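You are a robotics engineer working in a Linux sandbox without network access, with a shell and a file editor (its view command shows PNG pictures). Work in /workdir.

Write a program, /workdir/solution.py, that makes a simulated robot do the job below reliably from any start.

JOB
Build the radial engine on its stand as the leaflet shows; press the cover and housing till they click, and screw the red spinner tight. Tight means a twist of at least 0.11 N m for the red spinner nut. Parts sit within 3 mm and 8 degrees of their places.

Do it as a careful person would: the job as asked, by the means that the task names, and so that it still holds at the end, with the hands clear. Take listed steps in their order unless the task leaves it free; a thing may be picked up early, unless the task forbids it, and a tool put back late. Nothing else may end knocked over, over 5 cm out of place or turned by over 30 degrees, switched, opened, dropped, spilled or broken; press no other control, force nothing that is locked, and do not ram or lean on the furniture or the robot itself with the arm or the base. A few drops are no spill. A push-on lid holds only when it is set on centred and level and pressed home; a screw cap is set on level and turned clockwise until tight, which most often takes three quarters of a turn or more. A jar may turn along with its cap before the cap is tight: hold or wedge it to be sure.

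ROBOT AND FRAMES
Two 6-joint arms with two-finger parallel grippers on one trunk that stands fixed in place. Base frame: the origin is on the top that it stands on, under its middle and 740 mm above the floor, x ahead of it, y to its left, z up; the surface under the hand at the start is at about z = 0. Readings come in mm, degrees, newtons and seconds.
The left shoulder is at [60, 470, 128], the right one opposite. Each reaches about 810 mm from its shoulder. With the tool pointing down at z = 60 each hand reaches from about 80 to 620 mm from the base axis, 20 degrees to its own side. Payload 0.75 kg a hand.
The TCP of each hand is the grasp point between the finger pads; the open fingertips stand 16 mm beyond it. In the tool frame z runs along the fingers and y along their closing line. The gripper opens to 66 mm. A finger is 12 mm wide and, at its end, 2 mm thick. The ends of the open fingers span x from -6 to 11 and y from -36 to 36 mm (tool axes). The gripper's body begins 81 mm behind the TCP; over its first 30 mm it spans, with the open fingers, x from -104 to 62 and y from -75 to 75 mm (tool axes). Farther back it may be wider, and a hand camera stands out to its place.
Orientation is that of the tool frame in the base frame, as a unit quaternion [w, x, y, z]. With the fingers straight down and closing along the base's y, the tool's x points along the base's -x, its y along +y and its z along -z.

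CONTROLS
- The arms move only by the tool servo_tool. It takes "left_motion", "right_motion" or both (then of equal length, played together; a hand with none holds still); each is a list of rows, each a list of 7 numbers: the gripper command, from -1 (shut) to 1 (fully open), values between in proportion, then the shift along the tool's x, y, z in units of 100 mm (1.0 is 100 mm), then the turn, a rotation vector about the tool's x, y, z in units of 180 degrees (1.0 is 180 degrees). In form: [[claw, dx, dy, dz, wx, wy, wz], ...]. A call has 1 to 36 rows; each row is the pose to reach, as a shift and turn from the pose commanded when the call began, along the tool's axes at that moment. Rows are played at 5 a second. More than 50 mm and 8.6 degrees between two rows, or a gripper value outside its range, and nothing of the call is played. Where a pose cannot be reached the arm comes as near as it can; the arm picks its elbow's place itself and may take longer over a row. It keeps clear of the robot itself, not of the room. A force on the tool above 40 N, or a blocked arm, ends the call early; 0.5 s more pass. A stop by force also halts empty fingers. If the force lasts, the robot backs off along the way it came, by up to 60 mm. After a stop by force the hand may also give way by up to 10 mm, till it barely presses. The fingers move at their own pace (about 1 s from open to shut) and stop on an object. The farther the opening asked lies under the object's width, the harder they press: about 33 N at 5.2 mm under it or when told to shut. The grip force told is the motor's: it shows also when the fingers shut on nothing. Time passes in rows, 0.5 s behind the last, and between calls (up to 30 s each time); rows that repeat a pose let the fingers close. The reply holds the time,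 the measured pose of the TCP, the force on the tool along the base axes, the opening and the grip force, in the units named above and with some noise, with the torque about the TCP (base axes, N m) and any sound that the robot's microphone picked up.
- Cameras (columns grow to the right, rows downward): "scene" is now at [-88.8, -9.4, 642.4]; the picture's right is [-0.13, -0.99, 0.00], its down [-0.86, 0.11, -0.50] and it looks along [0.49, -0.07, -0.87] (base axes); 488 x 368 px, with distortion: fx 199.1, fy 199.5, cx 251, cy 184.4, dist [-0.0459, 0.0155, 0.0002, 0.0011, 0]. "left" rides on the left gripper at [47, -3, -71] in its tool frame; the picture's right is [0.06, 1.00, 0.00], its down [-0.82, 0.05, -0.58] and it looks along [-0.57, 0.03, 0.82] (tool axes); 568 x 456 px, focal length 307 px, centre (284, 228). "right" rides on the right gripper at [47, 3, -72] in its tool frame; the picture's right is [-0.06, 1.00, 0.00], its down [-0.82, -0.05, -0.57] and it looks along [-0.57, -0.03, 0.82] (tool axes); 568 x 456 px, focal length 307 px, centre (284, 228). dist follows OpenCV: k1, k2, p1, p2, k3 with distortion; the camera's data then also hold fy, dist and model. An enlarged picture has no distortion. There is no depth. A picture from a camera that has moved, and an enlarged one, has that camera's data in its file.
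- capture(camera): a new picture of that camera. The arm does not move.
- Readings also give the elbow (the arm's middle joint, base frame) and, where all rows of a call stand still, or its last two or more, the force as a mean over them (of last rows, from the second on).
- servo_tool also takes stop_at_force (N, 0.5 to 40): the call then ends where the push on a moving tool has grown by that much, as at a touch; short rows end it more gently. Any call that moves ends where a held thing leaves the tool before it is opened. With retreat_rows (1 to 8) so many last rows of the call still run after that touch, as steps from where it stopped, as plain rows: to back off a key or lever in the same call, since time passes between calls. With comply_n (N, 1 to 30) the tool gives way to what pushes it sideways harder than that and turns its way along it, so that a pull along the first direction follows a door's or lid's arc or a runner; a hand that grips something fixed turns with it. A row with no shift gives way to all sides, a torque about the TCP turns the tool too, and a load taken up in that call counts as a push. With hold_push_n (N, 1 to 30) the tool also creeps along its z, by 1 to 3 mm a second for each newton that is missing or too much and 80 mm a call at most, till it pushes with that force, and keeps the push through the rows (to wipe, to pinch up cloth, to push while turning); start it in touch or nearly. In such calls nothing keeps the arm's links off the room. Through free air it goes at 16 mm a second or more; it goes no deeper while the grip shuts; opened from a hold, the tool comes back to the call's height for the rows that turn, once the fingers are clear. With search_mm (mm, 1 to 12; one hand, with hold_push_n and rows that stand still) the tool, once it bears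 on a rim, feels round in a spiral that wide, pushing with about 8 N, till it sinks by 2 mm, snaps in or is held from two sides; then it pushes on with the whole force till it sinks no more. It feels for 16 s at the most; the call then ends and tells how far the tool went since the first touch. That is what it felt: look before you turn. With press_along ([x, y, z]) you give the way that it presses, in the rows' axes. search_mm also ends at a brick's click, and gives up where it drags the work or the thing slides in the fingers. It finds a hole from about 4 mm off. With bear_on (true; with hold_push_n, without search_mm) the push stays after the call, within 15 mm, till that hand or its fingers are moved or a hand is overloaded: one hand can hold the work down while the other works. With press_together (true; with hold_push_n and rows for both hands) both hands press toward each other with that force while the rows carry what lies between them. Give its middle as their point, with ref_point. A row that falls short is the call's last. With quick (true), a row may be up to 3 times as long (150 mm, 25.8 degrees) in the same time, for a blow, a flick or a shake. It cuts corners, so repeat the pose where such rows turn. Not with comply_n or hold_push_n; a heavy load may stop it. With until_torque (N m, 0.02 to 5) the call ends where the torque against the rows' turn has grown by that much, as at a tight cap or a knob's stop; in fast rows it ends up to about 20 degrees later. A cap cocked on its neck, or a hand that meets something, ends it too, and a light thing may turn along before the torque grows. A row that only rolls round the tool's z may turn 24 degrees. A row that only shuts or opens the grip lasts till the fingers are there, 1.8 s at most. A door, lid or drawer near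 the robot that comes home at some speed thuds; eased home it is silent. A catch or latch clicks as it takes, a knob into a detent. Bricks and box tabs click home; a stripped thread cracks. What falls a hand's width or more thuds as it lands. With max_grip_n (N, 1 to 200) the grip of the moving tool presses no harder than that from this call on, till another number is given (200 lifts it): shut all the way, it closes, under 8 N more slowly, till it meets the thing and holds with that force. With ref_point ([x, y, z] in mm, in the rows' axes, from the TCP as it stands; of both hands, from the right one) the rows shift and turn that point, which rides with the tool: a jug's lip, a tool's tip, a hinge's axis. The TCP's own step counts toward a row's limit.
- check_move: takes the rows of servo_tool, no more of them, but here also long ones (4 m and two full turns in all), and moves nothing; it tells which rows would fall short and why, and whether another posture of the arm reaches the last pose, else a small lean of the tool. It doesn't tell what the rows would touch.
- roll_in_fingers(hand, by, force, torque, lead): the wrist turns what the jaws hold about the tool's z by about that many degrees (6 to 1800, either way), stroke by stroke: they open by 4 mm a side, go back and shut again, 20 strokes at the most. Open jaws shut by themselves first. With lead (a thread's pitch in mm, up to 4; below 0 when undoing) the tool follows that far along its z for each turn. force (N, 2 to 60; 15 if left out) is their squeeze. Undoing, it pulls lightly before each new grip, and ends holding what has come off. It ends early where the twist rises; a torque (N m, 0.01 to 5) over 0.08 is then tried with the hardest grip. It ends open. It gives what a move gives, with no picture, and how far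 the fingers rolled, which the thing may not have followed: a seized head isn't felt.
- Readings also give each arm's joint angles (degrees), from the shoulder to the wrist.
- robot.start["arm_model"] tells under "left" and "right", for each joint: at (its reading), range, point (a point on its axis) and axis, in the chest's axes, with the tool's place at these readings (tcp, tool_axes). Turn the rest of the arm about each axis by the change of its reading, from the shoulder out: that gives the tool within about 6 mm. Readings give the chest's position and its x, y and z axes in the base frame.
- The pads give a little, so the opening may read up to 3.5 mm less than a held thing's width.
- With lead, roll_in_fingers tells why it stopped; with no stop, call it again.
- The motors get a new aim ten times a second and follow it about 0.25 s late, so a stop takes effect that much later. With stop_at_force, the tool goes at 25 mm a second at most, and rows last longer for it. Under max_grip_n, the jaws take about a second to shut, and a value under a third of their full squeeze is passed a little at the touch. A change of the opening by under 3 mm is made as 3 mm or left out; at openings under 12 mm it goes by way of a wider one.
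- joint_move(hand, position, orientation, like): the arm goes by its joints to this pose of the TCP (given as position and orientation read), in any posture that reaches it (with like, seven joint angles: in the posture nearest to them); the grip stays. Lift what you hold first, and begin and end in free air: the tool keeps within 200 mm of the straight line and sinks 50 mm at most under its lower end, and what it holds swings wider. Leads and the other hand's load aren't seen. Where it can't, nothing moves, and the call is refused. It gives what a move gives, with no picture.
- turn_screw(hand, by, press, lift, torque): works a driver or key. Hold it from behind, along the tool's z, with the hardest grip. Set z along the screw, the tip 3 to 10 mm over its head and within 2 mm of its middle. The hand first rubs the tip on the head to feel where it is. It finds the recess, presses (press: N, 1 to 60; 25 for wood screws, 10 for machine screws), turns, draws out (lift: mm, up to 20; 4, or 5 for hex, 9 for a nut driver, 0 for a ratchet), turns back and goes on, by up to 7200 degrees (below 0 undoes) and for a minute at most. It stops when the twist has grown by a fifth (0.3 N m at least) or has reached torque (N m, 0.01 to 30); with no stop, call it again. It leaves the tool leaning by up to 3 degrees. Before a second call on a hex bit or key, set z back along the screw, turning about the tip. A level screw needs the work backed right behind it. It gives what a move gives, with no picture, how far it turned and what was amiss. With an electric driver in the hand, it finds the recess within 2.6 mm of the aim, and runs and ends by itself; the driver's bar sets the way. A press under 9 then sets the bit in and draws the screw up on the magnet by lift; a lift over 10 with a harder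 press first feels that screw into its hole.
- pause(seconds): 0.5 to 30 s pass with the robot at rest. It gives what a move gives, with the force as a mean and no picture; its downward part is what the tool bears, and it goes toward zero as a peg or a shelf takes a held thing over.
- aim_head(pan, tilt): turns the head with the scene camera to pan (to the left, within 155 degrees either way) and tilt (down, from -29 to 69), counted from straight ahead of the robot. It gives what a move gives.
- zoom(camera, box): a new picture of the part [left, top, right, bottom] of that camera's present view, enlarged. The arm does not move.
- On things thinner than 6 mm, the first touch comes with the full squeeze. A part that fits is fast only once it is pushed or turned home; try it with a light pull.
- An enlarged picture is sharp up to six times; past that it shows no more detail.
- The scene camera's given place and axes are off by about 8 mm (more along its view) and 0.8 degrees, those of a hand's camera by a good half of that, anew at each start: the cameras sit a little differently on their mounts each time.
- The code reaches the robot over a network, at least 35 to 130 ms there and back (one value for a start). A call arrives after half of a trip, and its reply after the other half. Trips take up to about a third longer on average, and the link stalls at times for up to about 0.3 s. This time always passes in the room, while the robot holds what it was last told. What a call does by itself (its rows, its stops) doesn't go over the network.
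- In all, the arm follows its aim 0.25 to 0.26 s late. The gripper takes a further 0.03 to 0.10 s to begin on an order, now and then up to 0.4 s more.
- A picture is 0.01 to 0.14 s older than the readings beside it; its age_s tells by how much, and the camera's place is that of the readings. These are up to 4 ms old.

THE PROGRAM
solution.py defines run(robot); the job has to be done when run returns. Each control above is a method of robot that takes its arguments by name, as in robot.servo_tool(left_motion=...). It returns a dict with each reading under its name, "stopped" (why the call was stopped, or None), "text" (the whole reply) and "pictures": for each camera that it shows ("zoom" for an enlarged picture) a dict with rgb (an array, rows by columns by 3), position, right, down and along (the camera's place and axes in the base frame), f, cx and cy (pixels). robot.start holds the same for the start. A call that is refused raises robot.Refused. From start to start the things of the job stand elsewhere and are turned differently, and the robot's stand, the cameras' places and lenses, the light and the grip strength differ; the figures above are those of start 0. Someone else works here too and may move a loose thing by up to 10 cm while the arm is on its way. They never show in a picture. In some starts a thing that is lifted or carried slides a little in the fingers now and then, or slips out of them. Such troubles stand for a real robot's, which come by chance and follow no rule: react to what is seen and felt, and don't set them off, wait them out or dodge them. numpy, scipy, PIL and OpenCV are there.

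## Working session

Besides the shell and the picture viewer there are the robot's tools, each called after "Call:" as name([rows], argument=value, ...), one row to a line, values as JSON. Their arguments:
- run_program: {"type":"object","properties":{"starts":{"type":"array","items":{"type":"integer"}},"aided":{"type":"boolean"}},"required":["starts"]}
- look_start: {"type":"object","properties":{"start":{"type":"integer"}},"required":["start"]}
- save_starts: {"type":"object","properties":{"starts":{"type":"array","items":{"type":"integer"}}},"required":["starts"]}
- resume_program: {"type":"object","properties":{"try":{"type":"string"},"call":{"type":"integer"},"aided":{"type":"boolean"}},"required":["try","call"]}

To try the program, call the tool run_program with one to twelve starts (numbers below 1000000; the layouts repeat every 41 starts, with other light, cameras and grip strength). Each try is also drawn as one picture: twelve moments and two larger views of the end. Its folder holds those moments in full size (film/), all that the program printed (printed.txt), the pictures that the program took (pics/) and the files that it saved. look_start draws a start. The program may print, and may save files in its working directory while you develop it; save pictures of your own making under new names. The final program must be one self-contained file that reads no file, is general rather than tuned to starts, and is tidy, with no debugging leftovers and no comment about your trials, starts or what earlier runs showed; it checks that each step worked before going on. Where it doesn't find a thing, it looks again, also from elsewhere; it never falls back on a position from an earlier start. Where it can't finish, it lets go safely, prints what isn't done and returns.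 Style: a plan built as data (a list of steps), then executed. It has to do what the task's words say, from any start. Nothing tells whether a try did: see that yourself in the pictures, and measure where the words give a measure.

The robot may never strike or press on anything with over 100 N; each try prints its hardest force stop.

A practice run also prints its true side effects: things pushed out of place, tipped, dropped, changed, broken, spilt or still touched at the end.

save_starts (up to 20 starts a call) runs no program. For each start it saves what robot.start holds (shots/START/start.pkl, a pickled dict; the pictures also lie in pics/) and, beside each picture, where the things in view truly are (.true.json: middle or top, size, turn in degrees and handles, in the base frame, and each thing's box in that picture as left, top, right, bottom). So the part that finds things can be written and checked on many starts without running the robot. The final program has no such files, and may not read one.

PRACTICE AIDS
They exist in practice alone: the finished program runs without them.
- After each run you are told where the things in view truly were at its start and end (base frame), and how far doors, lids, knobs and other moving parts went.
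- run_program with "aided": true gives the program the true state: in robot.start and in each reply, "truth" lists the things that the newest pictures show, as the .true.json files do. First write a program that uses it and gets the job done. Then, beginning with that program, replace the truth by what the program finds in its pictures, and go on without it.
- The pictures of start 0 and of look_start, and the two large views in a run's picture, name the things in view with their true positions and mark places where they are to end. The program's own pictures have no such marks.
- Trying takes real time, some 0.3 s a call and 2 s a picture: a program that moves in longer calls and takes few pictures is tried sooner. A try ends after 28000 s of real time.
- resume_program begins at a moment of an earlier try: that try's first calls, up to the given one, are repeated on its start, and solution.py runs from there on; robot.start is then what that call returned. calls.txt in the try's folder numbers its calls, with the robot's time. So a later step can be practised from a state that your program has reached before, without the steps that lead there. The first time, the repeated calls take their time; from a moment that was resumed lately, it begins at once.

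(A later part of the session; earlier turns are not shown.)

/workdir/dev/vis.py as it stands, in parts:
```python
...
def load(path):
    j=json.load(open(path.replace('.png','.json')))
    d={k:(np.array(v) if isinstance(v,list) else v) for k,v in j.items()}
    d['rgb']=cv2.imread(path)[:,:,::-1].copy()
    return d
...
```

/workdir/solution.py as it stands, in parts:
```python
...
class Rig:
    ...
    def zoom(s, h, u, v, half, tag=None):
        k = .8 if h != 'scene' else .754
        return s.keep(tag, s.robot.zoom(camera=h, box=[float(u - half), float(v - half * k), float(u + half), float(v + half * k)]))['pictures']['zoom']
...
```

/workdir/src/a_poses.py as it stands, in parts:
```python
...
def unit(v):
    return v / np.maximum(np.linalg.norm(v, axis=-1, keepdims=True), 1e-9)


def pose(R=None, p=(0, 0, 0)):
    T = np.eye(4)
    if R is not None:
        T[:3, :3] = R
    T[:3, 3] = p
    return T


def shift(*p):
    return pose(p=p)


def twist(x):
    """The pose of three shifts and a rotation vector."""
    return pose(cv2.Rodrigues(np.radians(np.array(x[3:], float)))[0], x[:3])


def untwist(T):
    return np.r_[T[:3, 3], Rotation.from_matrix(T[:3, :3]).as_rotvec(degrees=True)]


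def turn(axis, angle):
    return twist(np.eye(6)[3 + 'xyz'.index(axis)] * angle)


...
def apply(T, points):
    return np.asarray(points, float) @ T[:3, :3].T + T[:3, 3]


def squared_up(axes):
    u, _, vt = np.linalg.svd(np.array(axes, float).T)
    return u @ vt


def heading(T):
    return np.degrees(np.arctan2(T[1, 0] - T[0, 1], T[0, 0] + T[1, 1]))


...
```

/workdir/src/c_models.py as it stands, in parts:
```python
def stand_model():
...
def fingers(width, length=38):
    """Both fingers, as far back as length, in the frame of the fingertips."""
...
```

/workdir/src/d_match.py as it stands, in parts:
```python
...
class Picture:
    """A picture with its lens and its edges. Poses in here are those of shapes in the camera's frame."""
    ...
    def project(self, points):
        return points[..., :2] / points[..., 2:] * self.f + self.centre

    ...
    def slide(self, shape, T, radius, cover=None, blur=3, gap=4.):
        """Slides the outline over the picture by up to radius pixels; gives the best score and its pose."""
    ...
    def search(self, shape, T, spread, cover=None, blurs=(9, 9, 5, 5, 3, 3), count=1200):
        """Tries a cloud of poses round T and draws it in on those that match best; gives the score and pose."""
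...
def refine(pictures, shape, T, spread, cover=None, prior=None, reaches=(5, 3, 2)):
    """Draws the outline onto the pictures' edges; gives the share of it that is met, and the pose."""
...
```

```bash
cd /workdir && cat > src/e_arm.py <<'EOF'
# ---------------------------------------------------------------- the arms

TIPS = shift(3.5, 0, 16)
DOWN = turn('x', 180)
JOINTS = [0, 1, 3, 4, 5, 6]


def reading(reply, side):
    w, x, y, z = reply[side + '_orientation']
    return pose(Rotation.from_quat([x, y, z, w]).as_matrix(), reply[side + '_position'])


class Arm:
    """One arm. Its poses are those of the fingertips; q holds the joint angles as the motors read them."""

    def __init__(self, robot, side):
        self.robot, self.side = robot, side
        model, chest = robot.start['arm_model'][side], np.array(robot.start['chest position'])
        self.zero = np.array(model['at'])[JOINTS]
        self.low, self.high = np.array(model['range'])[JOINTS].T
        self.points = np.array(model['point'])[JOINTS] + chest
        self.axes = unit(np.array(model['axis'])[JOINTS])
        self.tool = pose(squared_up(model['tool_axes']), model['tcp'] + chest)
        self.bias, self.base, self.sightings = np.zeros(6), np.zeros(3), []
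        self.read(robot.start)
        self.mount = inv(reading(robot.start, side) @ TIPS) @ Picture(robot.start['pictures'][side]).camera
        self.opening = 66.
        self.sag = np.array([-.1, -.8, .4, 0, 0, 0])
        self.play = np.array([.37, .7, .55, .1, .15, .3])
        self.way = np.zeros(6)
        self.aim, self.aim_known = self.forward(self.q + self.sag), False

    def forward(self, q, jacobian=False):
        R, t, axes, points = np.eye(3), np.zeros(3), [], []
        for axis, point, angle in zip(self.axes, self.points, np.radians(q - self.zero)):
            axes.append(R @ axis)
            points.append(R @ point + t)
            R = R @ cv2.Rodrigues(axis * angle)[0]
            t = points[-1] - R @ point
        T = pose(R, t) @ self.tool
        return (T, np.c_[np.cross(axes, T[:3, 3] - points), 200 * np.array(axes)].T) if jacobian else T

    def inverse(self, T, q, low=-np.inf, high=np.inf):
        """Joint angles near q for a pose of the tool, and by how much they miss it."""
        for _ in range(25):
            now, J = self.forward(q, True)
            miss = np.r_[T[:3, 3] - now[:3, 3], 200 * cv2.Rodrigues(T[:3, :3] @ now[:3, :3].T)[0].ravel()]
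            step = np.degrees(np.linalg.solve(J.T @ J + 20 * np.eye(6), J.T @ miss))
            last, q = q, np.clip(q + step * min(1, 25 / (np.abs(step).max() + 1e-9)), low, high)
            if np.abs(q - last).max() < .002:
                break
        return q, np.linalg.norm(miss)

    def tips(self, q=None):
        return shift(*self.base) @ self.forward((self.q if q is None else q) + self.bias) @ TIPS

    def camera(self):
        return self.tips() @ self.mount

    def joints_for(self, T, near=None):
        """The usual posture for a pose (or the one near a given posture), and by how much it misses the pose."""
        T = shift(*-self.base) @ T @ inv(TIPS)
        if near is None:
            x, y = T[:2, 3] - self.points[0, :2]
            near = np.array([np.degrees(np.arctan2(y, x)) * self.axes[0, 2], 10, 80, 0, 90, 0])
            now, J = self.forward(near, True)
            near[5] = heading(inv(now) @ T) * np.sign(J[3:, 5] @ now[:3, 2])
        low = np.maximum(self.low + 3, [-180, -180, 22, -180, 15, -180])
        q, miss = self.inverse(T, near + self.bias, low + self.bias, self.high - 3 + self.bias)
        return q - self.bias, miss

    def read(self, reply):
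        self.q = self.inverse(reading(reply, self.side), np.array(reply[self.side + '_joint angles'])[JOINTS])[0]
        self.width = reply[self.side + '_grip_width']
        self.force = np.array(reply[self.side + '_contact_force'])
        self.reply = reply

    def send(self, aims, **options):
        """Plays commanded poses of the tool."""
        rows = [[self.opening / 33 - 1, *(untwist(inv(self.aim) @ aim) / np.repeat([100, 180], 3))] for aim in aims]
        reply = self.robot.servo_tool(**{self.side + '_motion': np.array(rows).tolist()}, **options)
        self.read(reply)
        self.aim = aims[-1]
        if reply['stopped'] or 'out of reach' in reply['text']:
            self.aim, self.aim_known = self.forward(self.q + self.sag), False
            return False
        return True

    def follow(self, postures, pace=30., learn=True, **options):
        """Goes through postures, commanding each joint beyond its target by what its friction takes."""
        path, before = [self.q], self.way.copy()
        for q in postures:
            steps = [untwist(inv(self.tips(a)) @ self.tips(b)) for a, b in pairs(np.linspace(path[-1], q, 5))]
            count = 4 * max(max(np.linalg.norm(s[:3]) / pace, np.linalg.norm(s[3:]) / 5.5) for s in steps)
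            path += list(np.linspace(path[-1], q, int(count) + 2)[1:])
        aims = []
        for a, b in pairs(path):
            way = np.where(np.abs(b - a) > .012, np.sign(b - a), self.way)
            if (way != self.way).any():
                aims.append(self.forward(a + self.sag + way * self.play))
            self.way = way
            aims.append(self.forward(b + self.sag + way * self.play))
        aims.append(aims[-1])
        for k in range(0, len(aims), 30):
            if not self.send(aims[k:k + 30], **options):
                return False
        if learn:
            miss = np.clip(path[-1] - self.q, -1, 1)
            share = .5 * ((self.way != before) & (np.abs(path[-1] - path[0]) < 1.5))
            self.play = np.clip(self.play + share * miss * self.way, 0, 1.5)
            self.sag += (1 - share) * miss
        return True

    def resume(self):
        """Makes the commanded pose known again; the hand has to be in free air."""
        aim = self.forward(self.q + self.sag)
        x, y, z, w = Rotation.from_matrix(aim[:3, :3]).as_quat()
        self.read(self.robot.joint_move(hand=self.side, position=aim[:3, 3].tolist(), orientation=[w, x, y, z],
                                        like=np.insert(self.q, 2, 0).tolist()))
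        self.aim, self.aim_known = aim, True

    def line(self, T, pace=30., **options):
        """Moves straight to a pose."""
        start, postures = self.tips(), [self.q]
        turning = untwist(inv(start) @ T) * [0, 0, 0, 1, 1, 1]
        way = T[:3, 3] - start[:3, 3]
        for k in np.linspace(0, 1, int(np.linalg.norm(way) / 15) + 2)[1:]:
            postures.append(self.joints_for(shift(*way * k) @ start @ twist(turning * k), postures[-1])[0])
        return self.follow(postures[1:], pace, **options)

    def settle(self, T, tolerance=.2):
        """Corrects until the readings agree with a pose nearby."""
        for _ in range(5):
            if np.linalg.norm(untwist(inv(T) @ self.tips())) < tolerance or not self.line(T, 5):
                break

    def grip(self, opening, **options):
        self.opening = opening
        return self.send([self.aim] * 5, **options)

    def look(self, *spots):
        """A whole picture, and an enlarged one for each spot (a point and a radius round it)."""
        pictures = [Picture(self.robot.capture(camera=self.side)['pictures'][self.side])]
        for point, radius in spots:
            pictures.append(enlarge(self.robot, self.side, pictures[0], apply(inv(self.camera()), point), radius))
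        return pictures

    def calibrate(self, seen, stand):
        """Takes one more sighting of the stand and works out by how much the readings are off."""
        self.sightings.append((self.q, seen))

        def misfit(x):
            self.bias, self.base = x[:6], x[6:]
            misses = [untwist(inv(stand) @ self.tips(q) @ self.mount @ T) for q, T in self.sightings]
            return np.r_[(misses / np.repeat([.6, .15], 3)).ravel(), x / [2, 1.5, 1.5, 3, 3, 3, 10, 10, 3]]
        misfit(least_squares(misfit, np.r_[self.bias, self.base], loss='soft_l1').x)


def pairs(items):
    return zip(items[:-1], items[1:])


def enlarge(robot, camera, whole, point, radius):
    """An enlarged picture round a point that is given in the camera's frame."""
    half = whole.size / whole.size[1] * np.clip(radius * whole.f / point[2], whole.size[1] / 12, whole.size[1] / 2.2)
    centre = np.clip(whole.project(point), half, whole.size - half)
    return Picture(robot.zoom(camera=camera, box=[*map(float, centre - half), *map(float, centre + half)])['pictures']['zoom'])


EOF
cat > dev/x1.py <<'EOF'
import pickle
np.set_printoptions(precision=2,suppress=True,linewidth=200)
STAND=stand_model()
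def viewpose(arm,target,dist,yaw,tilt):
    R=turn('z',yaw)@turn('y',tilt)@DOWN
    p=apply(arm.mount,unit(np.array([0,-.25,1]))*dist)
    return shift(*target)@R@shift(*-p)
def run(robot):
    A={s:Arm(robot,s) for s in ('left','right')}
    for s,g in (('left',1),('right',-1)):
        a=A[s]; a.resume(); a.follow([a.joints_for(shift(260,600*g,260)@turn('z',180+30*g)@DOWN)[0]]); print(a.q,a.sag,a.tips()[:3,3])
    S=shift(370.3,15.1,0); log=[]
    for s,g in (('left',1),('right',-1)):
        a=A[s]
        a.follow([a.joints_for(shift(270,250*g,170)@turn('z',180-45*g)@DOWN)[0]])
        pics=a.look((apply(a.tips(),[0,0,-5]),32)); sh=fingers(a.width); T0=inv(a.mount)
        sc,T=pics[0].search(sh,T0,(6,4,6,.4,.4,.4),blurs=(13,13,9,9,5,5,3,3))
        q,T=refine(pics,sh,T,(6,6,6,.4,.4,.4),prior=T0); a.mount=inv(T); print('mount',q,untwist(T0@a.mount))
        for yaw,tilt,d in ((125,10,230),(50,5,220),(200,5,220),(125,30,200),(-20,-15,210),(160,10,190)):
            T=viewpose(a,[370,15,55],d,yaw*g,tilt); q,miss=a.joints_for(T); print('view',T[:3,3],q,miss)
            a.follow([q])
            pics=a.look(); T0=inv(a.camera())@S; cov=sh.at(inv(a.mount))
            sc,T=pics[0].slide(STAND,T0,60,cov,5); sc,T=pics[0].search(STAND,T,(3,3,6,3,3,4),cov)
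            qq,T=refine(pics,STAND,T,(20,20,20,9,9,9),cov)
            e0=untwist(inv(T0)@T); a.calibrate(T,S); print(round(sc,2),round(qq,2),'pre',e0,'post',untwist(inv(S)@a.camera()@T),a.bias,a.base)
        rng=np.random.default_rng(0)
        T=shift(330,80*g,120)@turn('z',125*g)@turn('y',10)@DOWN
        a.follow([a.joints_for(T)[0]])
        for k in range(6):
            T=twist(np.r_[rng.normal(size=3)*(1 if k%2 else 8),0,0,0])@T@twist(np.r_[0,0,0,rng.normal(size=3)*.5])
            for j in range(4):
                a.line(T,5); print(k,j,untwist(inv(T)@a.tips()),a.sag,a.play)
        for j in range(3):
            a.read(robot.pause(seconds=5)); print('creep',untwist(inv(T)@a.tips()))
        for j in range(8):
            T=shift(0,0,-2)@T; a.line(T,1); print('down',untwist(inv(T)@a.tips()),a.force)
        print(a.reply['text'])
        a.line(shift(0,0,60)@T)
        a.follow([a.joints_for(shift(260,600*g,260)@turn('z',180+30*g)@DOWN)[0]])
EOF
cat src/[a-e]_*.py dev/x1.py > solution.py
```

```text
(no output)
```

Call:
run_program(starts=[4], aided=true)

```text
start 4: the program ran to its end; ended at 225 s after 112 calls; force stops 0; side effects: none; picture: runs/007_start4/film.png
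truly, at the start (base frame, mm): finned cylinder middle [538.0, 364.0, 16.0], turned 163.0 degrees; finned cylinder middle [508.0, 436.0, 17.0], turned 108.0 degrees; finned cylinder middle [413.0, 204.0, 18.0], turned -143.0 degrees; finned cylinder middle [382.0, 363.0, 18.0], turned -166.0 degrees; finned cylinder middle [331.0, 286.0, 18.0], turned -18.0 degrees; finned cylinder middle [341.0, 172.0, 18.0], turned 73.0 degrees; finned cylinder middle [243.0, 363.0, 18.0], turned 142.0 degrees; planet gear middle [344.0, -107.0, 12.0], turned -44.0 degrees; planet gear middle [485.0, -283.0, 12.0], turned -131.0 degrees; planet gear middle [381.0, -337.0, 12.0], turned 159.0 degrees; planet gear middle [343.0, -394.0, 12.0], turned -96.0 degrees; wooden propeller middle [244.0, -371.0, 12.0], turned 84.0 degrees; crankcase cover middle [445.0, -190.0, 18.0], turned -90.0 degrees; blue gear housing middle [499.0, -369.0, 37.0], turned -123.0 degrees; red spinner nut middle [213.0, 264.0, 21.0], turned -16.0 degrees; engine stand middle [372.0, 15.0, 40.0], turned -90.0 degrees
truly, at the end (base frame, mm): finned cylinder middle [538.0, 364.0, 16.0], turned 163.0 degrees; finned cylinder middle [508.0, 436.0, 17.0], turned 108.0 degrees; finned cylinder middle [413.0, 204.0, 18.0], turned -143.0 degrees; finned cylinder middle [382.0, 363.0, 18.0], turned -166.0 degrees; finned cylinder middle [331.0, 286.0, 18.0], turned -18.0 degrees; finned cylinder middle [341.0, 172.0, 18.0], turned 73.0 degrees; finned cylinder middle [243.0, 363.0, 18.0], turned 142.0 degrees; planet gear middle [344.0, -107.0, 12.0], turned -44.0 degrees; planet gear middle [485.0, -283.0, 12.0], turned -131.0 degrees; planet gear middle [381.0, -337.0, 12.0], turned 159.0 degrees; planet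 gear middle [343.0, -394.0, 12.0], turned -96.0 degrees; wooden propeller middle [244.0, -371.0, 12.0], turned 84.0 degrees; crankcase cover middle [445.0, -190.0, 18.0], turned -90.0 degrees; blue gear housing middle [499.0, -369.0, 37.0], turned -123.0 degrees; red spinner nut middle [213.0, 264.0, 21.0], turned -16.0 degrees; grass pack middle [241.0, -655.0, 12.0], turned -91.0 degrees
6  2.17  0.19  0.36  0.  ] [ 0.07 -1.1  -0.7   0.05  0.04  0.04] [0.25 0.6  0.35 0.08 0.17 0.07]
3 3 [ 0.23 -0.59  0.23  0.05  0.14  0.13] [ 0.12 -1.17 -0.67  0.07 -0.03 -0.06] [0.25 0.6  0.32 0.1  0.23 0.07]
4 0 [-1.22  0.77 -0.83  0.05  0.03 -0.21] [ 0.06 -1.25 -0.22  0.15 -0.35 -0.03] [0.31 0.52 0.32 0.1  0.23 0.05]
4 1 [-1.52  0.5   0.34  0.06 -0.23 -0.13] [-0.04 -1.32 -0.13  0.24 -0.16 -0.04] [0.31 0.59 0.4  0.1  0.23 0.04]
4 2 [ 3.11  0.14 -0.07 -0.18  0.02  0.15] [ 0.03 -0.8  -1.01  0.02  0.01 -0.01] [0.31 0.59 0.4  0.1  0.4  0.04]
4 3 [ 0.83  1.27  0.5  -0.02  0.13 -0.22] [-0.05 -0.79 -1.07  0.02 -0.    0.04] [0.23 0.6  0.46 0.1  0.4  0.04]
5 0 [-1.81  0.34 -2.75 -0.07 -0.13 -0.4 ] [-0.06 -0.79 -0.5  -0.04 -0.46  0.46] [0.23 0.6  0.46 0.1  0.4  0.04]
5 1 [-1.69 -0.27  0.85  0.08 -0.6   0.01] [-0.06 -0.76 -0.61  0.06 -0.07  0.39] [0.23 0.6  0.35 0.1  0.01 0.04]
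5 2 [ 0.17  0.21  2.15 -0.04  0.12  0.09] [-0.07 -0.88 -0.64  0.03  0.02  0.36] [0.23 0.48 0.38 0.07 0.1  0.07]
5 3 [ 0.2   0.21  1.24 -0.05  0.37  0.1 ] [-0.07 -1.04 -0.36 -0.   -0.31  0.29] [0.23 0.64 0.38 0.1  0.1  0.07]
creep [ 0.1   0.26  1.16 -0.05  0.37  0.1 ]
creep [ 0.1   0.26  1.16 -0.05  0.37  0.1 ]
creep [ 0.1   0.26  1.16 -0.05  0.37  0.1 ]
down [ 0.28  0.16  1.31 -0.09 -0.03  0.08] [6.8 9.9 0.6]
down [ 0.05 -0.5   0.11  0.06 -0.08  0.05] [ 1.1 -0.3  3.7]
down [ 0.25  0.41 -0.35  0.15 -0.03  0.03] [1.  1.3 3.5]
down [-0.68 -0.72  0.31 -0.28  0.11  0.43] [-0.5  0.1  3.8]
down [ 0.01 -3.1  -0.97  0.4  -0.01 -0.02] [7.4 7.5 0.1]
down [-0.89 -0.11 -0.06  0.37 -0.27 -0.3 ] [1.8 1.5 3.7]
down [ 0.98  1.03  1.06 -0.04  0.02 -0.01] [2.5 3.8 3. ]
down [ 0.85 -1.28 -0.03 -0.07  0.38  0.26] [-5.8 -7.3 -0.9]
t: 217.2
left_position: [262.9, 598.8, 281.8]
left_orientation: [0.023, -0.262, 0.964, -0.02]
left_contact_force: [4.9, 2.3, 4.0]
left_moment: [0.09, -0.09, 0.11]
left_grip_width: 66.0
left_grip_force: 0.0
left_joint angles: [-35.0, -22.7, 0.0, 102.5, 3.1, 98.6, -4.0]
left_elbow: [10.2, 434.9, 428.0]
right_position: [322.1, -84.7, 109.1]
right_orientation: [0.068, -0.408, 0.908, 0.066]
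right_contact_force: [-5.8, -7.3, -0.9]
right_moment: [0.07, -0.15, -0.08]
right_grip_width: 66.0
right_grip_force: 0.1
right_joint angles: [54.7, 16.9, 0.0, 91.1, 2.9, 61.6, 5.1]
right_elbow: [142.9, -352.0, 397.9]
right joints allow a turn about the tool's z of: [170.0, -180.0]
chest position: [-0.1, 0.0, 127.9]
chest axes: [[1.0, 0.0, 0.0], [0.0, 1.0, 0.0], [0.0, 0.0, 1.0]]
head pan, tilt: [-3.5, 59.4]
```

```bash
cd /workdir && head -50 runs/007_start4/printed.txt | cut -c1-230
```

```text
[-33.06 -21.89 103.23  -0.11  99.04  -3.11] [-0.02 -0.33 -0.37  0.11 -0.03  0.08] [256.68 598.72 258.02]
[-32.83 -22.35 103.68  -0.15  98.79  -2.52] [-0.22  0.13 -0.6   0.15  0.23 -0.47] [ 255.84 -597.35  257.5 ]
mount 0.9036996429364194 [-4.22 -0.58  7.67 -0.14  0.1  -0.19]
view [334.06  68.45 179.43] [55.72 18.64 71.49 -0.13 79.92  0.68] 8.801543209695872e-06
0.54 0.74 pre [-9.48 -3.56  0.57 -2.16  2.45  1.11] post [ 0.    0.02 -0.01 -0.01  0.   -0.  ] [ 0.88  0.12 -0.16 -3.19  0.46 -0.2 ] [-0.16 -5.63  0.2 ]
view [402.55  51.52 175.6 ] [ 47.81  41.83  32.84   8.25 104.1  -79.85] 0.0001820580859903611
0.54 0.75 pre [-2.43 -0.55  1.2  -0.27  0.96 -0.07] post [-1.27 -0.21  0.04 -0.11  0.56  0.06] [ 1.28  0.27 -0.18 -3.62  0.15  0.17] [ 0.53 -3.3   0.78]
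view [323.55  -0.35 175.6 ] [ 60.94  41.38  33.54  -1.44 104.11  80.71] 0.00014044977370918926
0.57 0.77 pre [ 1.54  1.98  0.95  0.8  -0.67  0.15] post [ 0.69  1.47  0.02  0.64 -0.26  0.04] [ 0.65  0.55 -0.28 -3.17 -0.03 -0.43] [-3.3  -4.34  2.44]
view [325.87  81.4  131.11] [ 54.32   4.06 106.15   3.2   39.61   0.32] 9.318220315444738e-05
0.55 0.73 pre [ 0.72 -0.1   0.42 -0.05 -0.26  0.15] post [ 0.13 -0.06  0.06 -0.05 -0.06  0.03] [ 1.16  0.54 -0.15 -3.25 -0.04  0.06] [ 0.38 -2.49  3.11]
view [372.82  12.16 175.11] [  58.3    30.65   54.03   -6.31   83.33 -140.5 ] 9.926620090094677e-06
0.58 0.82 pre [-1.61  0.64  0.31  0.28  0.66 -0.  ] post [-1.22  0.28  0.26  0.17  0.54 -0.02] [ 1.27  0.4   0.04 -3.32 -0.22  0.18] [ 1.08 -2.08  2.6 ]
view [329.69  31.99 145.22] [59.56 25.89 66.51 -3.27 79.89 41.35] 0.0005633610182581703
0.55 0.74 pre [ 0.65  0.96  0.02  0.3  -0.36  0.05] post [ 0.36  0.73 -0.07  0.21 -0.27  0.05] [ 1.16  0.38  0.06 -3.19 -0.27  0.07] [ 0.6  -2.27  2.47]
0 0 [ 0.64 -1.74 -0.88 -0.07  0.13  0.05] [-0.06 -1.03 -0.55  0.22  0.02 -0.36] [0.24 0.7  0.54 0.08 0.05 0.22]
0 1 [1.4  0.03 1.29 0.25 0.51 0.13] [ 0.   -1.13 -0.52 -0.06 -0.17 -0.  ] [0.18 0.6  0.57 0.08 0.23 0.22]
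0 2 [ 1.14  1.53  0.96 -0.11  0.05  0.08] [ 0.08 -1.08 -0.89 -0.02  0.05  0.09] [0.25 0.55 0.57 0.03 0.23 0.31]
0 3 [-0.64  0.58 -1.66 -0.13 -0.22 -0.04] [ 0.09 -1.   -0.85  0.05  0.04  0.01] [0.25 0.63 0.53 0.1  0.23 0.31]
1 0 [-0.45 -0.18 -0.7  -0.06 -0.28 -0.08] [ 0.04 -0.91 -0.91  0.09  0.17 -0.15] [0.25 0.55 0.46 0.06 0.1  0.31]
1 1 [-0.72 -0.14 -1.56 -0.02 -0.17 -0.15] [ 0.02 -0.86 -0.84  0.1   0.13 -0.24] [0.26 0.6  0.39 0.08 0.06 0.4 ]
1 2 [-0.08 -0.72 -0.74  0.13  0.04  0.35] [-0.01 -0.85 -0.77 -0.04  0.03  0.13] [0.26 0.6  0.45 0.08 0.16 0.4 ]
1 3 [ 0.05 -0.35  1.26  0.04  0.19 -0.14] [-0.03 -1.06 -0.68 -0.06 -0.04  0.06] [0.26 0.6  0.45 0.1  0.16 0.33]
2 0 [-1.57  0.49  0.23 -0.21  0.02  0.11] [-0.06 -1.37 -0.21  0.18 -0.23  0.04] [0.26 0.6  0.45 0.1  0.16 0.33]
2 1 [ 0.73 -0.56 -0.25  0.31 -0.23  0.08] [-0.03 -1.06 -0.67  0.01  0.17  0.19] [0.23 0.6  0.45 0.   0.16 0.18]
2 2 [0.8  0.11 0.11 0.04 0.03 0.05] [-0.01 -1.01 -0.77 -0.02  0.21  0.24] [0.24 0.66 0.56 0.03 0.19 0.23]
2 3 [-0.08  0.19 -0.33  0.04  0.03  0.04] [ 0.03 -1.01 -0.7  -0.08  0.1   0.35] [0.24 0.66 0.56 0.03 0.19 0.23]
3 0 [-0.2  -0.62 -0.37 -0.28  0.06 -0.11] [-0.08 -1.04 -0.61  0.1   0.01  0.11] [0.35 0.68 0.64 0.2  0.29 0.47]
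3 1 [ 0.32 -0.03  0.04  0.24  0.08 -0.15] [ 0.04 -1.03 -0.63 -0.19 -0.05  0.2 ] [0.35 0.68 0.64 0.2  0.29 0.47]
3 2 [-3.18 -0.07 -3.44 -0.24 -0.61 -0.22] [-0.03 -0.91 -0.37 -0.03 -0.1  -0.04] [0.29 0.68 0.38 0.04 0.29 0.22]
3 3 [ 0.78  1.56  1.59 -0.27  0.08 -0.09] [ 0.01 -0.93 -0.5   0.11  0.12 -0.11] [0.25 0.66 0.25 0.18 0.29 0.29]
4 0 [ 0.29  0.12 -0.47 -0.28 -0.18  0.05] [-0.12 -0.73 -0.62  0.28  0.33 -0.35] [0.25 0.66 0.38 0.   0.29 0.29]
4 1 [ 3.    0.42  1.8  -0.01  1.12  0.21] [-0.06 -1.1  -0.4   0.27 -0.15 -0.07] [0.25 0.66 0.38 0.   0.   0.29]
4 2 [ 1.29 -0.36 -0.78  0.23  0.18 -0.43] [-0.03 -1.01 -0.46  0.12 -0.26 -0.19] [0.28 0.57 0.31 0.14 0.11 0.18]
4 3 [-0.08  0.96  0.58 -0.13 -0.12  0.04] [ 0.04 -1.01 -0.53  0.26 -0.01 -0.17] [0.28 0.58 0.39 0.14 0.11 0.16]
5 0 [ 0.62 -2.28  0.41  0.53  0.07 -0.09] [ 0.   -0.99 -0.66 -0.04  0.01 -0.02] [0.28 0.58 0.39 0.   0.13 0.16]
5 1 [ 0.93  0.27  0.65  0.32  0.2  -0.12] [ 0.1  -1.01 -0.77 -0.25 -0.05  0.11] [0.18 0.58 0.39 0.21 0.13 0.29]
5 2 [-0.98  2.93 -1.11 -0.35 -0.11 -0.06] [ 0.21 -1.   -0.53  0.1  -0.12  0.11] [0.29 0.58 0.39 0.21 0.2  0.29]
5 3 [ 0.42 -0.83  0.49  0.15 -0.13 -0.35] [ 0.18 -0.89 -0.68  0.02  0.2  -0.21] [0.29 0.58 0.24 0.13 0.2  0.29]
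creep [ 0.42 -0.83  0.49  0.15 -0.13 -0.35]
creep [ 0.42 -0.83  0.49  0.15 -0.13 -0.35]
creep [ 0.42 -0.83  0.49  0.15 -0.13 -0.35]
down [-0.21  1.03 -0.94 -0.12 -0.06  0.6 ] [-3.3  4.5 -0.8]
down [-1.09 -0.65 -0.39 -0.17 -0.17  0.48] [ 0.6 -0.2  4.1]
down [ 0.14 -1.34  1.76  0.11  0.18  0.11] [ 2.  -3.   3.3]
down [ 0.51  0.   -0.7  -0.14 -0.07  0.15] [ 6.6 -8.7  0.6]
down [-0.96 -0.5  -1.3   0.01 -0.28  0.05] [-0.2  0.8  2.8]
down [ 0.04 -0.57 -0.11  0.31  0.08 -0.12] [-0.3 -1.   3.3]
down [-0.63  1.38 -0.38 -0.26 -0.28 -0.29] [ 2.2 -2.   3.8]
down [ 0.75  0.23 -0.61  0.05  0.08 -0.32] [0.1 0.9 2.8]
```

```bash
cd /workdir && cat > dev/x2.py <<'EOF'
import pickle
def run(robot):
    a=Arm(robot,'left'); b=Arm(robot,'right')
    b.resume(); b.follow([b.joints_for(shift(260,-600,260)@turn('z',150)@DOWN)[0]])
    a.resume(); T=shift(350,60,120)@turn('z',125)@turn('y',10)@DOWN
    a.follow([a.joints_for(T)[0]])
    qc=a.q+a.sag; log=[]
    def go(tag,qs):
        a.send([a.forward(q) for q in qs]); log.append((tag,qs[-1].copy(),a.q.copy(),np.array(a.reply['left_joint angles'])[JOINTS],a.force,a.reply['t']))
    sg=np.array([1,1,1,1,1,1.])
    go('init',[qc,qc])
    for d in [.07]*22+[-.07]*36:
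        qc=qc+d*sg; go('ramp',[qc,qc])
    for d in (1.2,.2,.2,.2,-1.2,-.2,-.2,-.2,.6,.6,.3,.3,-.6,-.6,-.3,-.3):
        qc=qc+d*sg; go('jump',[qc,qc])
    for d,n in ((2,20),(.3,6),(.3,6),(.3,1),(.3,1),(1,10),(1,1),(1,4),(-2,20),(-.3,6),(-.3,6),(-.3,1),(-.3,1),(-1,10),(-1,1),(-1,4)):
        go(f'slow{n}',list(np.linspace(qc,qc+d*sg,n+1)[1:])+[qc+d*sg]); qc=qc+d*sg
    pickle.dump(log,open('log.pkl','wb'))
EOF
cat src/[a-e]_*.py dev/x2.py > solution.py
cat > dev/an8.py <<'EOF'
import pickle,sys,numpy as np,cv2
np.set_printoptions(precision=2,suppress=True,linewidth=200)
log=pickle.load(open(sys.argv[1]+'/log.pkl','rb'))
q0=log[0][2]; im=np.full((700,1500,3),255,np.uint8)
R=[l for l in log if l[0]=='ramp']
for j in range(6):
    ox,oy=250+500*(j%3),175+350*(j//3)
    c=np.array([l[1][j] for l in R]); q=np.array([l[2][j] for l in R]); r=np.array([l[3][j] for l in R]); c-=(c.max()+c.min())/2; m=(q.max()+q.min())/2
    for arr,col in ((r-m,(255,150,0)),(q-m,(0,0,255))):
        P=np.c_[ox+c*180,oy-arr*140].astype(int); cv2.polylines(im,[P],False,col,1)
        for p in P: cv2.circle(im,tuple(map(int,p)),2,col,-1)
cv2.imwrite('m.png',im)
for p,l in zip(log,log[1:]):
    if l[0]!='ramp': print(l[0],round((l[1]-p[1])[0],2),'moved',l[2]-p[2],'off',l[1]-l[2])
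EOF
```

```text
(no output)
```

Call:
run_program(starts=[4], aided=true)

```text
start 4: the program ran to its end; ended at 117 s after 95 calls; force stops 0; side effects: none; picture: runs/008_start4/film.png
truly, at the start (base frame, mm): finned cylinder middle [538.0, 364.0, 16.0], turned 163.0 degrees; finned cylinder middle [508.0, 436.0, 17.0], turned 108.0 degrees; finned cylinder middle [413.0, 204.0, 18.0], turned -143.0 degrees; finned cylinder middle [382.0, 363.0, 18.0], turned -166.0 degrees; finned cylinder middle [331.0, 286.0, 18.0], turned -18.0 degrees; finned cylinder middle [341.0, 172.0, 18.0], turned 73.0 degrees; finned cylinder middle [243.0, 363.0, 18.0], turned 142.0 degrees; planet gear middle [344.0, -107.0, 12.0], turned -44.0 degrees; planet gear middle [485.0, -283.0, 12.0], turned -131.0 degrees; planet gear middle [381.0, -337.0, 12.0], turned 159.0 degrees; planet gear middle [343.0, -394.0, 12.0], turned -96.0 degrees; wooden propeller middle [244.0, -371.0, 12.0], turned 84.0 degrees; crankcase cover middle [445.0, -190.0, 18.0], turned -90.0 degrees; blue gear housing middle [499.0, -369.0, 37.0], turned -123.0 degrees; red spinner nut middle [213.0, 264.0, 21.0], turned -16.0 degrees; engine stand middle [372.0, 15.0, 40.0], turned -90.0 degrees
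truly, at the end (base frame, mm): finned cylinder middle [538.0, 364.0, 16.0], turned 163.0 degrees; finned cylinder middle [508.0, 436.0, 17.0], turned 108.0 degrees; finned cylinder middle [413.0, 204.0, 18.0], turned -143.0 degrees; finned cylinder middle [382.0, 363.0, 18.0], turned -166.0 degrees; finned cylinder middle [331.0, 286.0, 18.0], turned -18.0 degrees; finned cylinder middle [341.0, 172.0, 18.0], turned 73.0 degrees; finned cylinder middle [243.0, 363.0, 18.0], turned 142.0 degrees; planet gear middle [344.0, -107.0, 12.0], turned -44.0 degrees; planet gear middle [485.0, -283.0, 12.0], turned -131.0 degrees; planet gear middle [381.0, -337.0, 12.0], turned 159.0 degrees; planet gear middle [343.0, -394.0, 12.0], turned -96.0 degrees; wooden propeller middle [244.0, -371.0, 12.0], turned 84.0 degrees; crankcase cover middle [445.0, -190.0, 18.0], turned -90.0 degrees; blue gear housing middle [499.0, -369.0, 37.0], turned -123.0 degrees; red spinner nut middle [213.0, 264.0, 21.0], turned -16.0 degrees; engine stand middle [372.0, 15.0, 40.0], turned -90.0 degrees
```

```bash
cd /workdir && rm -f m.png; python dev/an8.py runs/008_start4
```

```text
jump 1.2 moved [ 0.62 -0.09  0.96  0.87  0.31  0.97] off [ 0.31 -0.59 -0.52  0.16  0.36  0.16]
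jump 0.2 moved [ 0.24 -0.07  0.45  0.07  0.09  0.27] off [ 0.26 -0.33 -0.77  0.29  0.47  0.09]
jump 0.2 moved [ 0.26  0.07 -0.1   0.24  0.54  0.2 ] off [ 0.2  -0.2  -0.47  0.25  0.13  0.09]
jump 0.2 moved [-0.02  0.47  0.06  0.75  0.39  0.09] off [ 0.43 -0.46 -0.32 -0.3  -0.05  0.19]
jump -1.2 moved [-0.29  0.09 -1.22 -1.5  -0.54 -0.64] off [-0.48 -1.75 -0.31 -0.01 -0.71 -0.37]
jump -0.2 moved [-0.29 -0.14 -0.26 -0.12 -0.68 -0.32] off [-0.38 -1.81 -0.25 -0.09 -0.23 -0.26]
jump -0.2 moved [-0.22 -0.06  0.12 -0.11 -0.11 -0.3 ] off [-0.36 -1.95 -0.57 -0.18 -0.32 -0.16]
jump -0.2 moved [-0.36 -0.24 -0.04 -0.09 -0.55 -0.39] off [-0.2  -1.91 -0.73 -0.29  0.03  0.03]
jump 0.6 moved [ 0.19 -0.05  0.06  0.03  0.19  0.6 ] off [ 0.21 -1.26 -0.19  0.28  0.44  0.04]
jump 0.6 moved [ 0.4  -0.04  0.26  0.79  1.17  0.35] off [ 0.41 -0.62  0.15  0.09 -0.13  0.28]
jump 0.3 moved [0.26 0.27 0.22 0.28 0.38 0.4 ] off [ 0.45 -0.59  0.23  0.12 -0.22  0.18]
jump 0.3 moved [0.42 0.54 0.1  0.23 0.38 0.36] off [ 0.33 -0.83  0.44  0.19 -0.29  0.12]
jump -0.6 moved [ 0.02 -0.   -0.02 -0.55 -0.48  0.06] off [-0.29 -1.43 -0.15  0.13 -0.41 -0.53]
jump -0.6 moved [-0.69 -0.41  0.15 -0.6  -1.33 -0.74] off [-0.2  -1.63 -0.89  0.14  0.31 -0.39]
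jump -0.3 moved [-0.57 -0.12 -0.43  0.06  0.18 -0.74] off [ 0.07 -1.81 -0.76 -0.22 -0.17  0.05]
jump -0.3 moved [-0.17 -0.18 -0.26 -0.17 -0.23 -0.29] off [-0.06 -1.93 -0.81 -0.35 -0.24  0.03]
slow20 2.0 moved [1.55 0.4  1.65 1.73 1.48 1.88] off [ 0.39 -0.33 -0.45 -0.08  0.29  0.15]
slow6 0.3 moved [0.32 0.52 0.22 0.21 0.68 0.42] off [ 0.37 -0.55 -0.37  0.01 -0.1   0.04]
slow6 0.3 moved [ 0.36  0.13  0.3   0.14 -0.14  0.22] off [ 0.31 -0.38 -0.37  0.17  0.34  0.12]
slow1 0.3 moved [0.21 0.2  0.45 0.44 0.15 0.24] off [ 0.4  -0.28 -0.52  0.03  0.49  0.18]
slow1 0.3 moved [0.3  0.53 0.14 0.24 0.49 0.33] off [ 0.4  -0.51 -0.36  0.08  0.3   0.15]
slow10 1.0 moved [1.14 0.89 0.93 1.05 1.1  1.09] off [ 0.26 -0.4  -0.28  0.04  0.2   0.06]
slow1 1.0 moved [1.   1.06 0.44 0.72 1.38 0.8 ] off [ 0.26 -0.46  0.27  0.32 -0.18  0.26]
slow4 1.0 moved [0.89 1.25 1.22 1.27 1.07 0.78] off [ 0.37 -0.71  0.05  0.05 -0.25  0.48]
slow20 -2.0 moved [-1.31 -0.72 -1.56 -1.98 -1.91 -1.39] off [-0.32 -2.   -0.39  0.03 -0.34 -0.13]
slow6 -0.3 moved [-0.43 -0.42 -0.1  -0.02 -0.38 -0.32] off [-0.18 -1.88 -0.59 -0.25 -0.26 -0.11]
slow6 -0.3 moved [-0.22 -0.22 -0.48 -0.43  0.02 -0.28] off [-0.27 -1.96 -0.41 -0.12 -0.57 -0.13]
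slow1 -0.3 moved [-0.42 -0.44  0.02 -0.17 -0.79 -0.44] off [-0.14 -1.82 -0.73 -0.25 -0.09  0.01]
slow1 -0.3 moved [-0.15 -0.15 -0.09 -0.5  -0.15 -0.  ] off [-0.3  -1.98 -0.94 -0.05 -0.23 -0.29]
slow10 -1.0 moved [-1.03 -1.2  -1.27 -1.11 -0.94 -1.11] off [-0.27 -1.77 -0.67  0.06 -0.3  -0.17]
slow1 -1.0 moved [-1.25 -1.2  -0.43 -0.51 -1.   -1.26] off [-0.02 -1.57 -1.24 -0.43 -0.29  0.09]
slow4 -1.0 moved [-0.9  -0.67 -1.44 -1.41 -1.13 -0.8 ] off [-0.12 -1.91 -0.8  -0.02 -0.16 -0.12]
```

View /workdir/m.png

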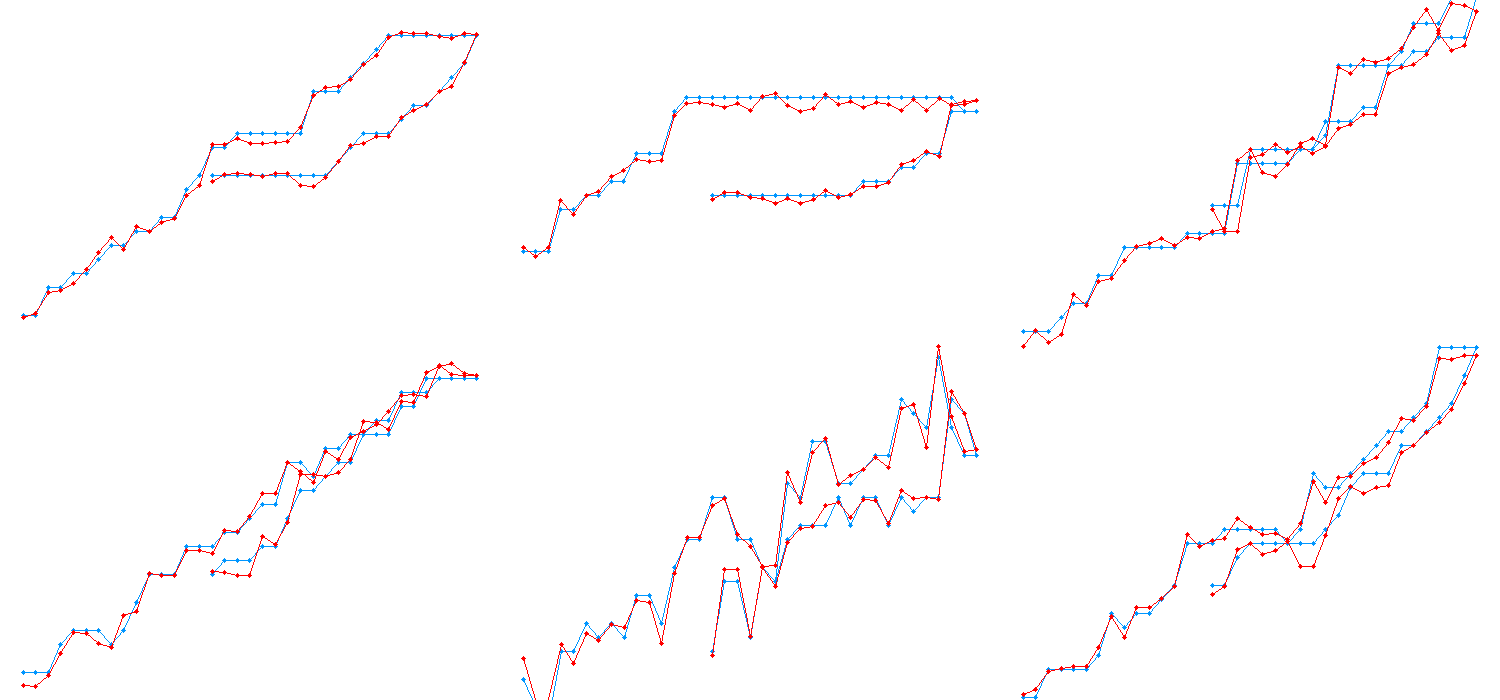

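```bash
cd /workdir && cat > dev/an8b.py <<'EOF'
from lib import *
class R: pass
r=R(); r.start=pickle.load(open('shots/4/start.pkl','rb')); a=Arm(r,'left')
log=pickle.load(open('runs/008_start4/log.pkl','rb'))
for p,l in list(zip(log,log[1:]))[:26]:
    C,M=a.forward(l[1]),a.forward(l[2])
    print('dcmd',untwist(inv(a.forward(p[1]))@C)[[0,1,2,4]],'miss',untwist(inv(C)@M),'off',l[1]-l[2],'F',l[4]@C[:3,:3])
st,log=pickle.load(open('runs/006_start4/log.pkl','rb'))
for tag,m in log[:32:2]:
    C=pose(tag[3],tag[2]); a.read(m); qc=a.inverse(C,a.q)[0]
    print(tag[1],'miss',untwist(inv(C)@a.forward(a.q)),'q',a.q,'off',qc-a.q,a.force@C[:3,:3])
EOF
python dev/an8b.py; sed -n 8,12p runs/008_start4/calls.txt | cut -c1-400
```

```text
dcmd [ 0.7  -0.84  0.95  0.21] miss [ 3.61 -1.44 13.48 -0.03  1.37  0.47] off [-0.2  -1.17 -0.69  0.07  0.5   0.26] F [-9.62  0.01  0.41]
dcmd [ 0.7  -0.84  0.95  0.21] miss [ 4.25 -1.04 12.19 -0.1   1.67  0.49] off [-0.18 -1.16 -0.46  0.14 -0.05  0.28] F [-2.19  1.25  0.38]
dcmd [ 0.7  -0.84  0.95  0.21] miss [ 3.51 -0.19 11.26 -0.2   1.46  0.26] off [-0.12 -1.09 -0.39  0.23  0.02  0.08] F [-7.71 -0.51 -0.7 ]
dcmd [ 0.7  -0.84  0.95  0.21] miss [ 3.83  0.78 12.57 -0.28  1.25  0.23] off [-0.04 -0.98 -0.85  0.31  0.57  0.1 ] F [-8.7   0.52 -0.77]
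dcmd [ 0.7  -0.83  0.95  0.21] miss [ 4.9   0.82 11.64 -0.1   1.55  0.23] off [ 0.05 -0.9  -0.8   0.1   0.15  0.26] F [-0.72  0.79  0.52]
dcmd [ 0.7  -0.83  0.95  0.21] miss [ 4.03  1.69 10.72 -0.23  1.24  0.26] off [ 0.1  -0.79 -0.8   0.23  0.36  0.29] F [-5.18  0.27 -0.89]
dcmd [ 0.7  -0.83  0.95  0.21] miss [ 4.16  2.03  9.85 -0.16  1.33  0.17] off [ 0.17 -0.76 -0.68  0.14  0.11  0.3 ] F [ 2.94 -0.   -0.26]
dcmd [ 0.7  -0.83  0.95  0.21] miss [3.91 2.49 8.74 0.07 1.21 0.17] off [ 0.32 -0.65 -0.65 -0.13  0.08  0.55] F [ 3.02  0.88 -1.18]
dcmd [ 0.7  -0.82  0.95  0.21] miss [ 3.04  3.35  7.81 -0.    1.    0.19] off [ 0.4  -0.61 -0.53 -0.06  0.14  0.62] F [-0.99  0.64 -2.59]
dcmd [ 0.7  -0.82  0.95  0.21] miss [ 3.14  3.71  7.66 -0.08  1.05  0.06] off [ 0.41 -0.61 -0.51  0.02  0.06  0.47] F [ 2.94  1.01 -1.96]
dcmd [ 0.7  -0.82  0.95  0.21] miss [ 3.12  3.43  6.93 -0.12  0.94 -0.07] off [ 0.36 -0.49 -0.57  0.06  0.11  0.27] F [ 0.26  1.   -2.48]
dcmd [ 0.7  -0.81  0.95  0.21] miss [ 2.23  3.    6.33 -0.09  0.68 -0.06] off [ 0.32 -0.44 -0.53  0.04  0.28  0.26] F [-3.71 -0.15 -3.12]
dcmd [ 0.7  -0.81  0.95  0.21] miss [ 2.37  2.77  6.19  0.1   0.72 -0.05] off [ 0.37 -0.43 -0.52 -0.16  0.23  0.38] F [ 1.86  0.61 -2.08]
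dcmd [ 0.7  -0.81  0.95  0.21] miss [ 1.66  3.23  5.24  0.02  0.51 -0.03] off [ 0.39 -0.36 -0.46 -0.09  0.3   0.4 ] F [-2.88  0.5  -2.86]
dcmd [ 0.7  -0.81  0.95  0.21] miss [ 1.91  4.24  5.97 -0.1   0.45 -0.  ] off [ 0.46 -0.32 -0.68  0.03  0.54  0.47] F [-3.33  0.92 -3.13]
dcmd [ 0.7  -0.8   0.95  0.21] miss [ 2.4   3.26  6.32  0.03  0.64 -0.15] off [ 0.39 -0.37 -0.65 -0.1   0.37  0.29] F [ 3.05  0.56 -1.9 ]
dcmd [ 0.7  -0.8   0.95  0.21] miss [ 1.66  3.66  5.78 -0.04  0.43 -0.12] off [ 0.41 -0.33 -0.61 -0.02  0.5   0.31] F [-3.03 -0.03 -2.46]
dcmd [ 0.7  -0.8   0.95  0.21] miss [ 1.43  3.41  5.7   0.09  0.36 -0.21] off [ 0.44 -0.33 -0.61 -0.16  0.56  0.29] F [ 0.42  0.81 -2.69]
dcmd [ 0.7  -0.8   0.96  0.21] miss [ 1.41  3.33  5.19  0.07  0.25 -0.19] off [ 0.42 -0.22 -0.68 -0.14  0.64  0.29] F [-2.11 -0.09 -3.39]
dcmd [ 0.7  -0.79  0.96  0.21] miss [ 3.21  3.83  6.79  0.01  1.07 -0.24] off [ 0.45 -0.52 -0.5  -0.09 -0.06  0.27] F [ 3.24  0.63 -1.07]
dcmd [ 0.7  -0.79  0.96  0.21] miss [ 2.17  3.41  6.21 -0.11  0.75 -0.21] off [ 0.35 -0.47 -0.46  0.06  0.17  0.15] F [-1.38  0.61 -2.59]
dcmd [ 0.7  -0.79  0.96  0.21] miss [ 1.88  2.61  6.56 -0.18  0.54 -0.18] off [ 0.22 -0.41 -0.64  0.14  0.5   0.02] F [-4.35 -0.14 -3.08]
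dcmd [-0.7   0.79 -0.96 -0.21] miss [ 2.74  1.79  7.5  -0.11  0.75 -0.21] off [ 0.15 -0.45 -0.75  0.07  0.44 -0.05] F [ 3.87  1.32 -1.05]
dcmd [-0.7   0.79 -0.96 -0.21] miss [ 4.38  1.27  8.44 -0.04  1.22 -0.24] off [ 0.11 -0.52 -0.83 -0.01  0.12 -0.08] F [ 7.91 -1.19  1.09]
dcmd [-0.7   0.79 -0.96 -0.21] miss [ 5.93  0.09  8.8   0.09  1.79 -0.27] off [ 0.03 -0.63 -0.71 -0.14 -0.45 -0.17] F [11.77  0.32  0.99]
dcmd [-0.7   0.79 -0.96 -0.21] miss [ 4.81 -0.19  9.83 -0.03  1.35  0.14] off [-0.07 -0.62 -0.93  0.01  0.2   0.11] F [-0.12 -1.02 -0.77]
start miss [-1.72  0.65 -2.5  -0.45 -0.42 -0.2 ] q [56.56 29.75 67.25 -0.49 82.67  6.77] off [-0.1  -0.01  0.49  0.5  -0.12 -0.37] [-2.36 -0.15 -3.7 ]
rad miss [-0.44  0.71 -0.3  -0.56 -0.12 -0.2 ] q [56.59 30.   67.27 -0.57 82.73  6.82] off [-0.14 -0.03  0.11  0.57 -0.03 -0.42] [6.08 1.31 0.3 ]
rad miss [ 0.72  1.07  0.8  -0.51 -0.01 -0.2 ] q [56.54 30.06 67.37 -0.51 82.66  6.76] off [-0.09  0.13 -0.37  0.51  0.2  -0.36] [8.83 0.36 1.1 ]
rad miss [ 2.08  1.19  2.8  -0.57  0.39 -0.2 ] q [56.55 30.36 67.25 -0.52 82.89  6.76] off [-0.1   0.05 -0.63  0.53  0.12 -0.37] [12.85  1.64  3.3 ]
rad miss [ 2.93  1.29  2.8  -0.57  0.39 -0.2 ] q [56.54 30.39 67.2  -0.52 82.91  6.76] off [-0.1   0.25 -0.96  0.53  0.25 -0.37] [13.37  1.95  2.5 ]
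rad miss [ 2.39  0.88  2.6  -0.57  0.39 -0.2 ] q [56.58 30.74 66.57 -0.52 83.19  6.8 ] off [-0.14  0.13 -0.72  0.53  0.13 -0.41] [13.48  1.52  2.3 ]
rad miss [ 1.4   0.79  2.6  -0.57  0.39 -0.2 ] q [56.58 30.74 66.57 -0.52 83.19  6.8 ] off [-0.14 -0.1  -0.33  0.53 -0.02 -0.4 ] [12.84  1.5   2.4 ]
rad miss [ 0.4   0.7   2.6  -0.57  0.39 -0.2 ] q [56.58 30.74 66.57 -0.52 83.19  6.8 ] off [-0.13 -0.33  0.05  0.53 -0.18 -0.4 ] [ 4.1 -1.   0.3]
rad miss [-1.24  0.6   2.6  -0.52  0.24 -0.2 ] q [56.56 30.76 66.54 -0.48 83.04  6.77] off [-0.11 -0.57  0.46  0.49 -0.19 -0.37] [-3.01 -0.3  -0.9 ]
rad miss [-1.77  0.9   3.9  -0.62  0.29 -0.2 ] q [56.56 30.74 66.83 -0.58 82.83  6.79] off [-0.11 -0.77  0.54  0.59 -0.13 -0.39] [-7.68 -0.18 -2.  ]
rad miss [-0.86  0.71  7.   -0.64  0.8  -0.2 ] q [56.58 30.81 67.31 -0.54 82.79  6.8 ] off [-0.12 -1.06  0.43  0.54 -0.24 -0.4 ] [-8.93 -1.49 -1.  ]
rad miss [-0.99  0.83  8.5  -0.59  0.91 -0.2 ] q [56.54 30.74 67.73 -0.48 82.55  6.76] off [-0.08 -1.21  0.39  0.48 -0.15 -0.35] [-13.81  -1.28  -1.  ]
rad miss [-1.27  0.83  9.9  -0.54  1.01 -0.2 ] q [56.52 30.7  68.06 -0.42 82.35  6.73] off [-0.06 -1.4   0.43  0.42 -0.1  -0.32] [-14.8   -1.19  -0.7 ]
rad miss [ 1.01  0.98  9.9  -0.75  1.11 -0.2 ] q [56.6  30.73 68.01 -0.61 82.49  6.84] off [-0.15 -0.99 -0.26  0.62  0.06 -0.44] [-3.24 -0.5   2.2 ]
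tan miss [ 1.45  0.02  9.9  -0.7   1.21 -0.2 ] q [56.58 30.73 68.02 -0.55 82.58  6.81] off [-0.24 -0.99 -0.26  0.56 -0.04 -0.52] [ 1.27 -0.11  3.9 ]
tan miss [ 1.54 -0.98  9.9  -0.7   1.21 -0.2 ] q [56.58 30.73 68.02 -0.55 82.58  6.81] off [-0.35 -0.99 -0.25  0.56 -0.04 -0.63] [ 1.9  -0.24  4.  ]
8 14.9 s servo_tool
9 15.9 s servo_tool
10 16.9 s servo_tool
11 17.8 s servo_tool
12 18.8 s servo_tool
```

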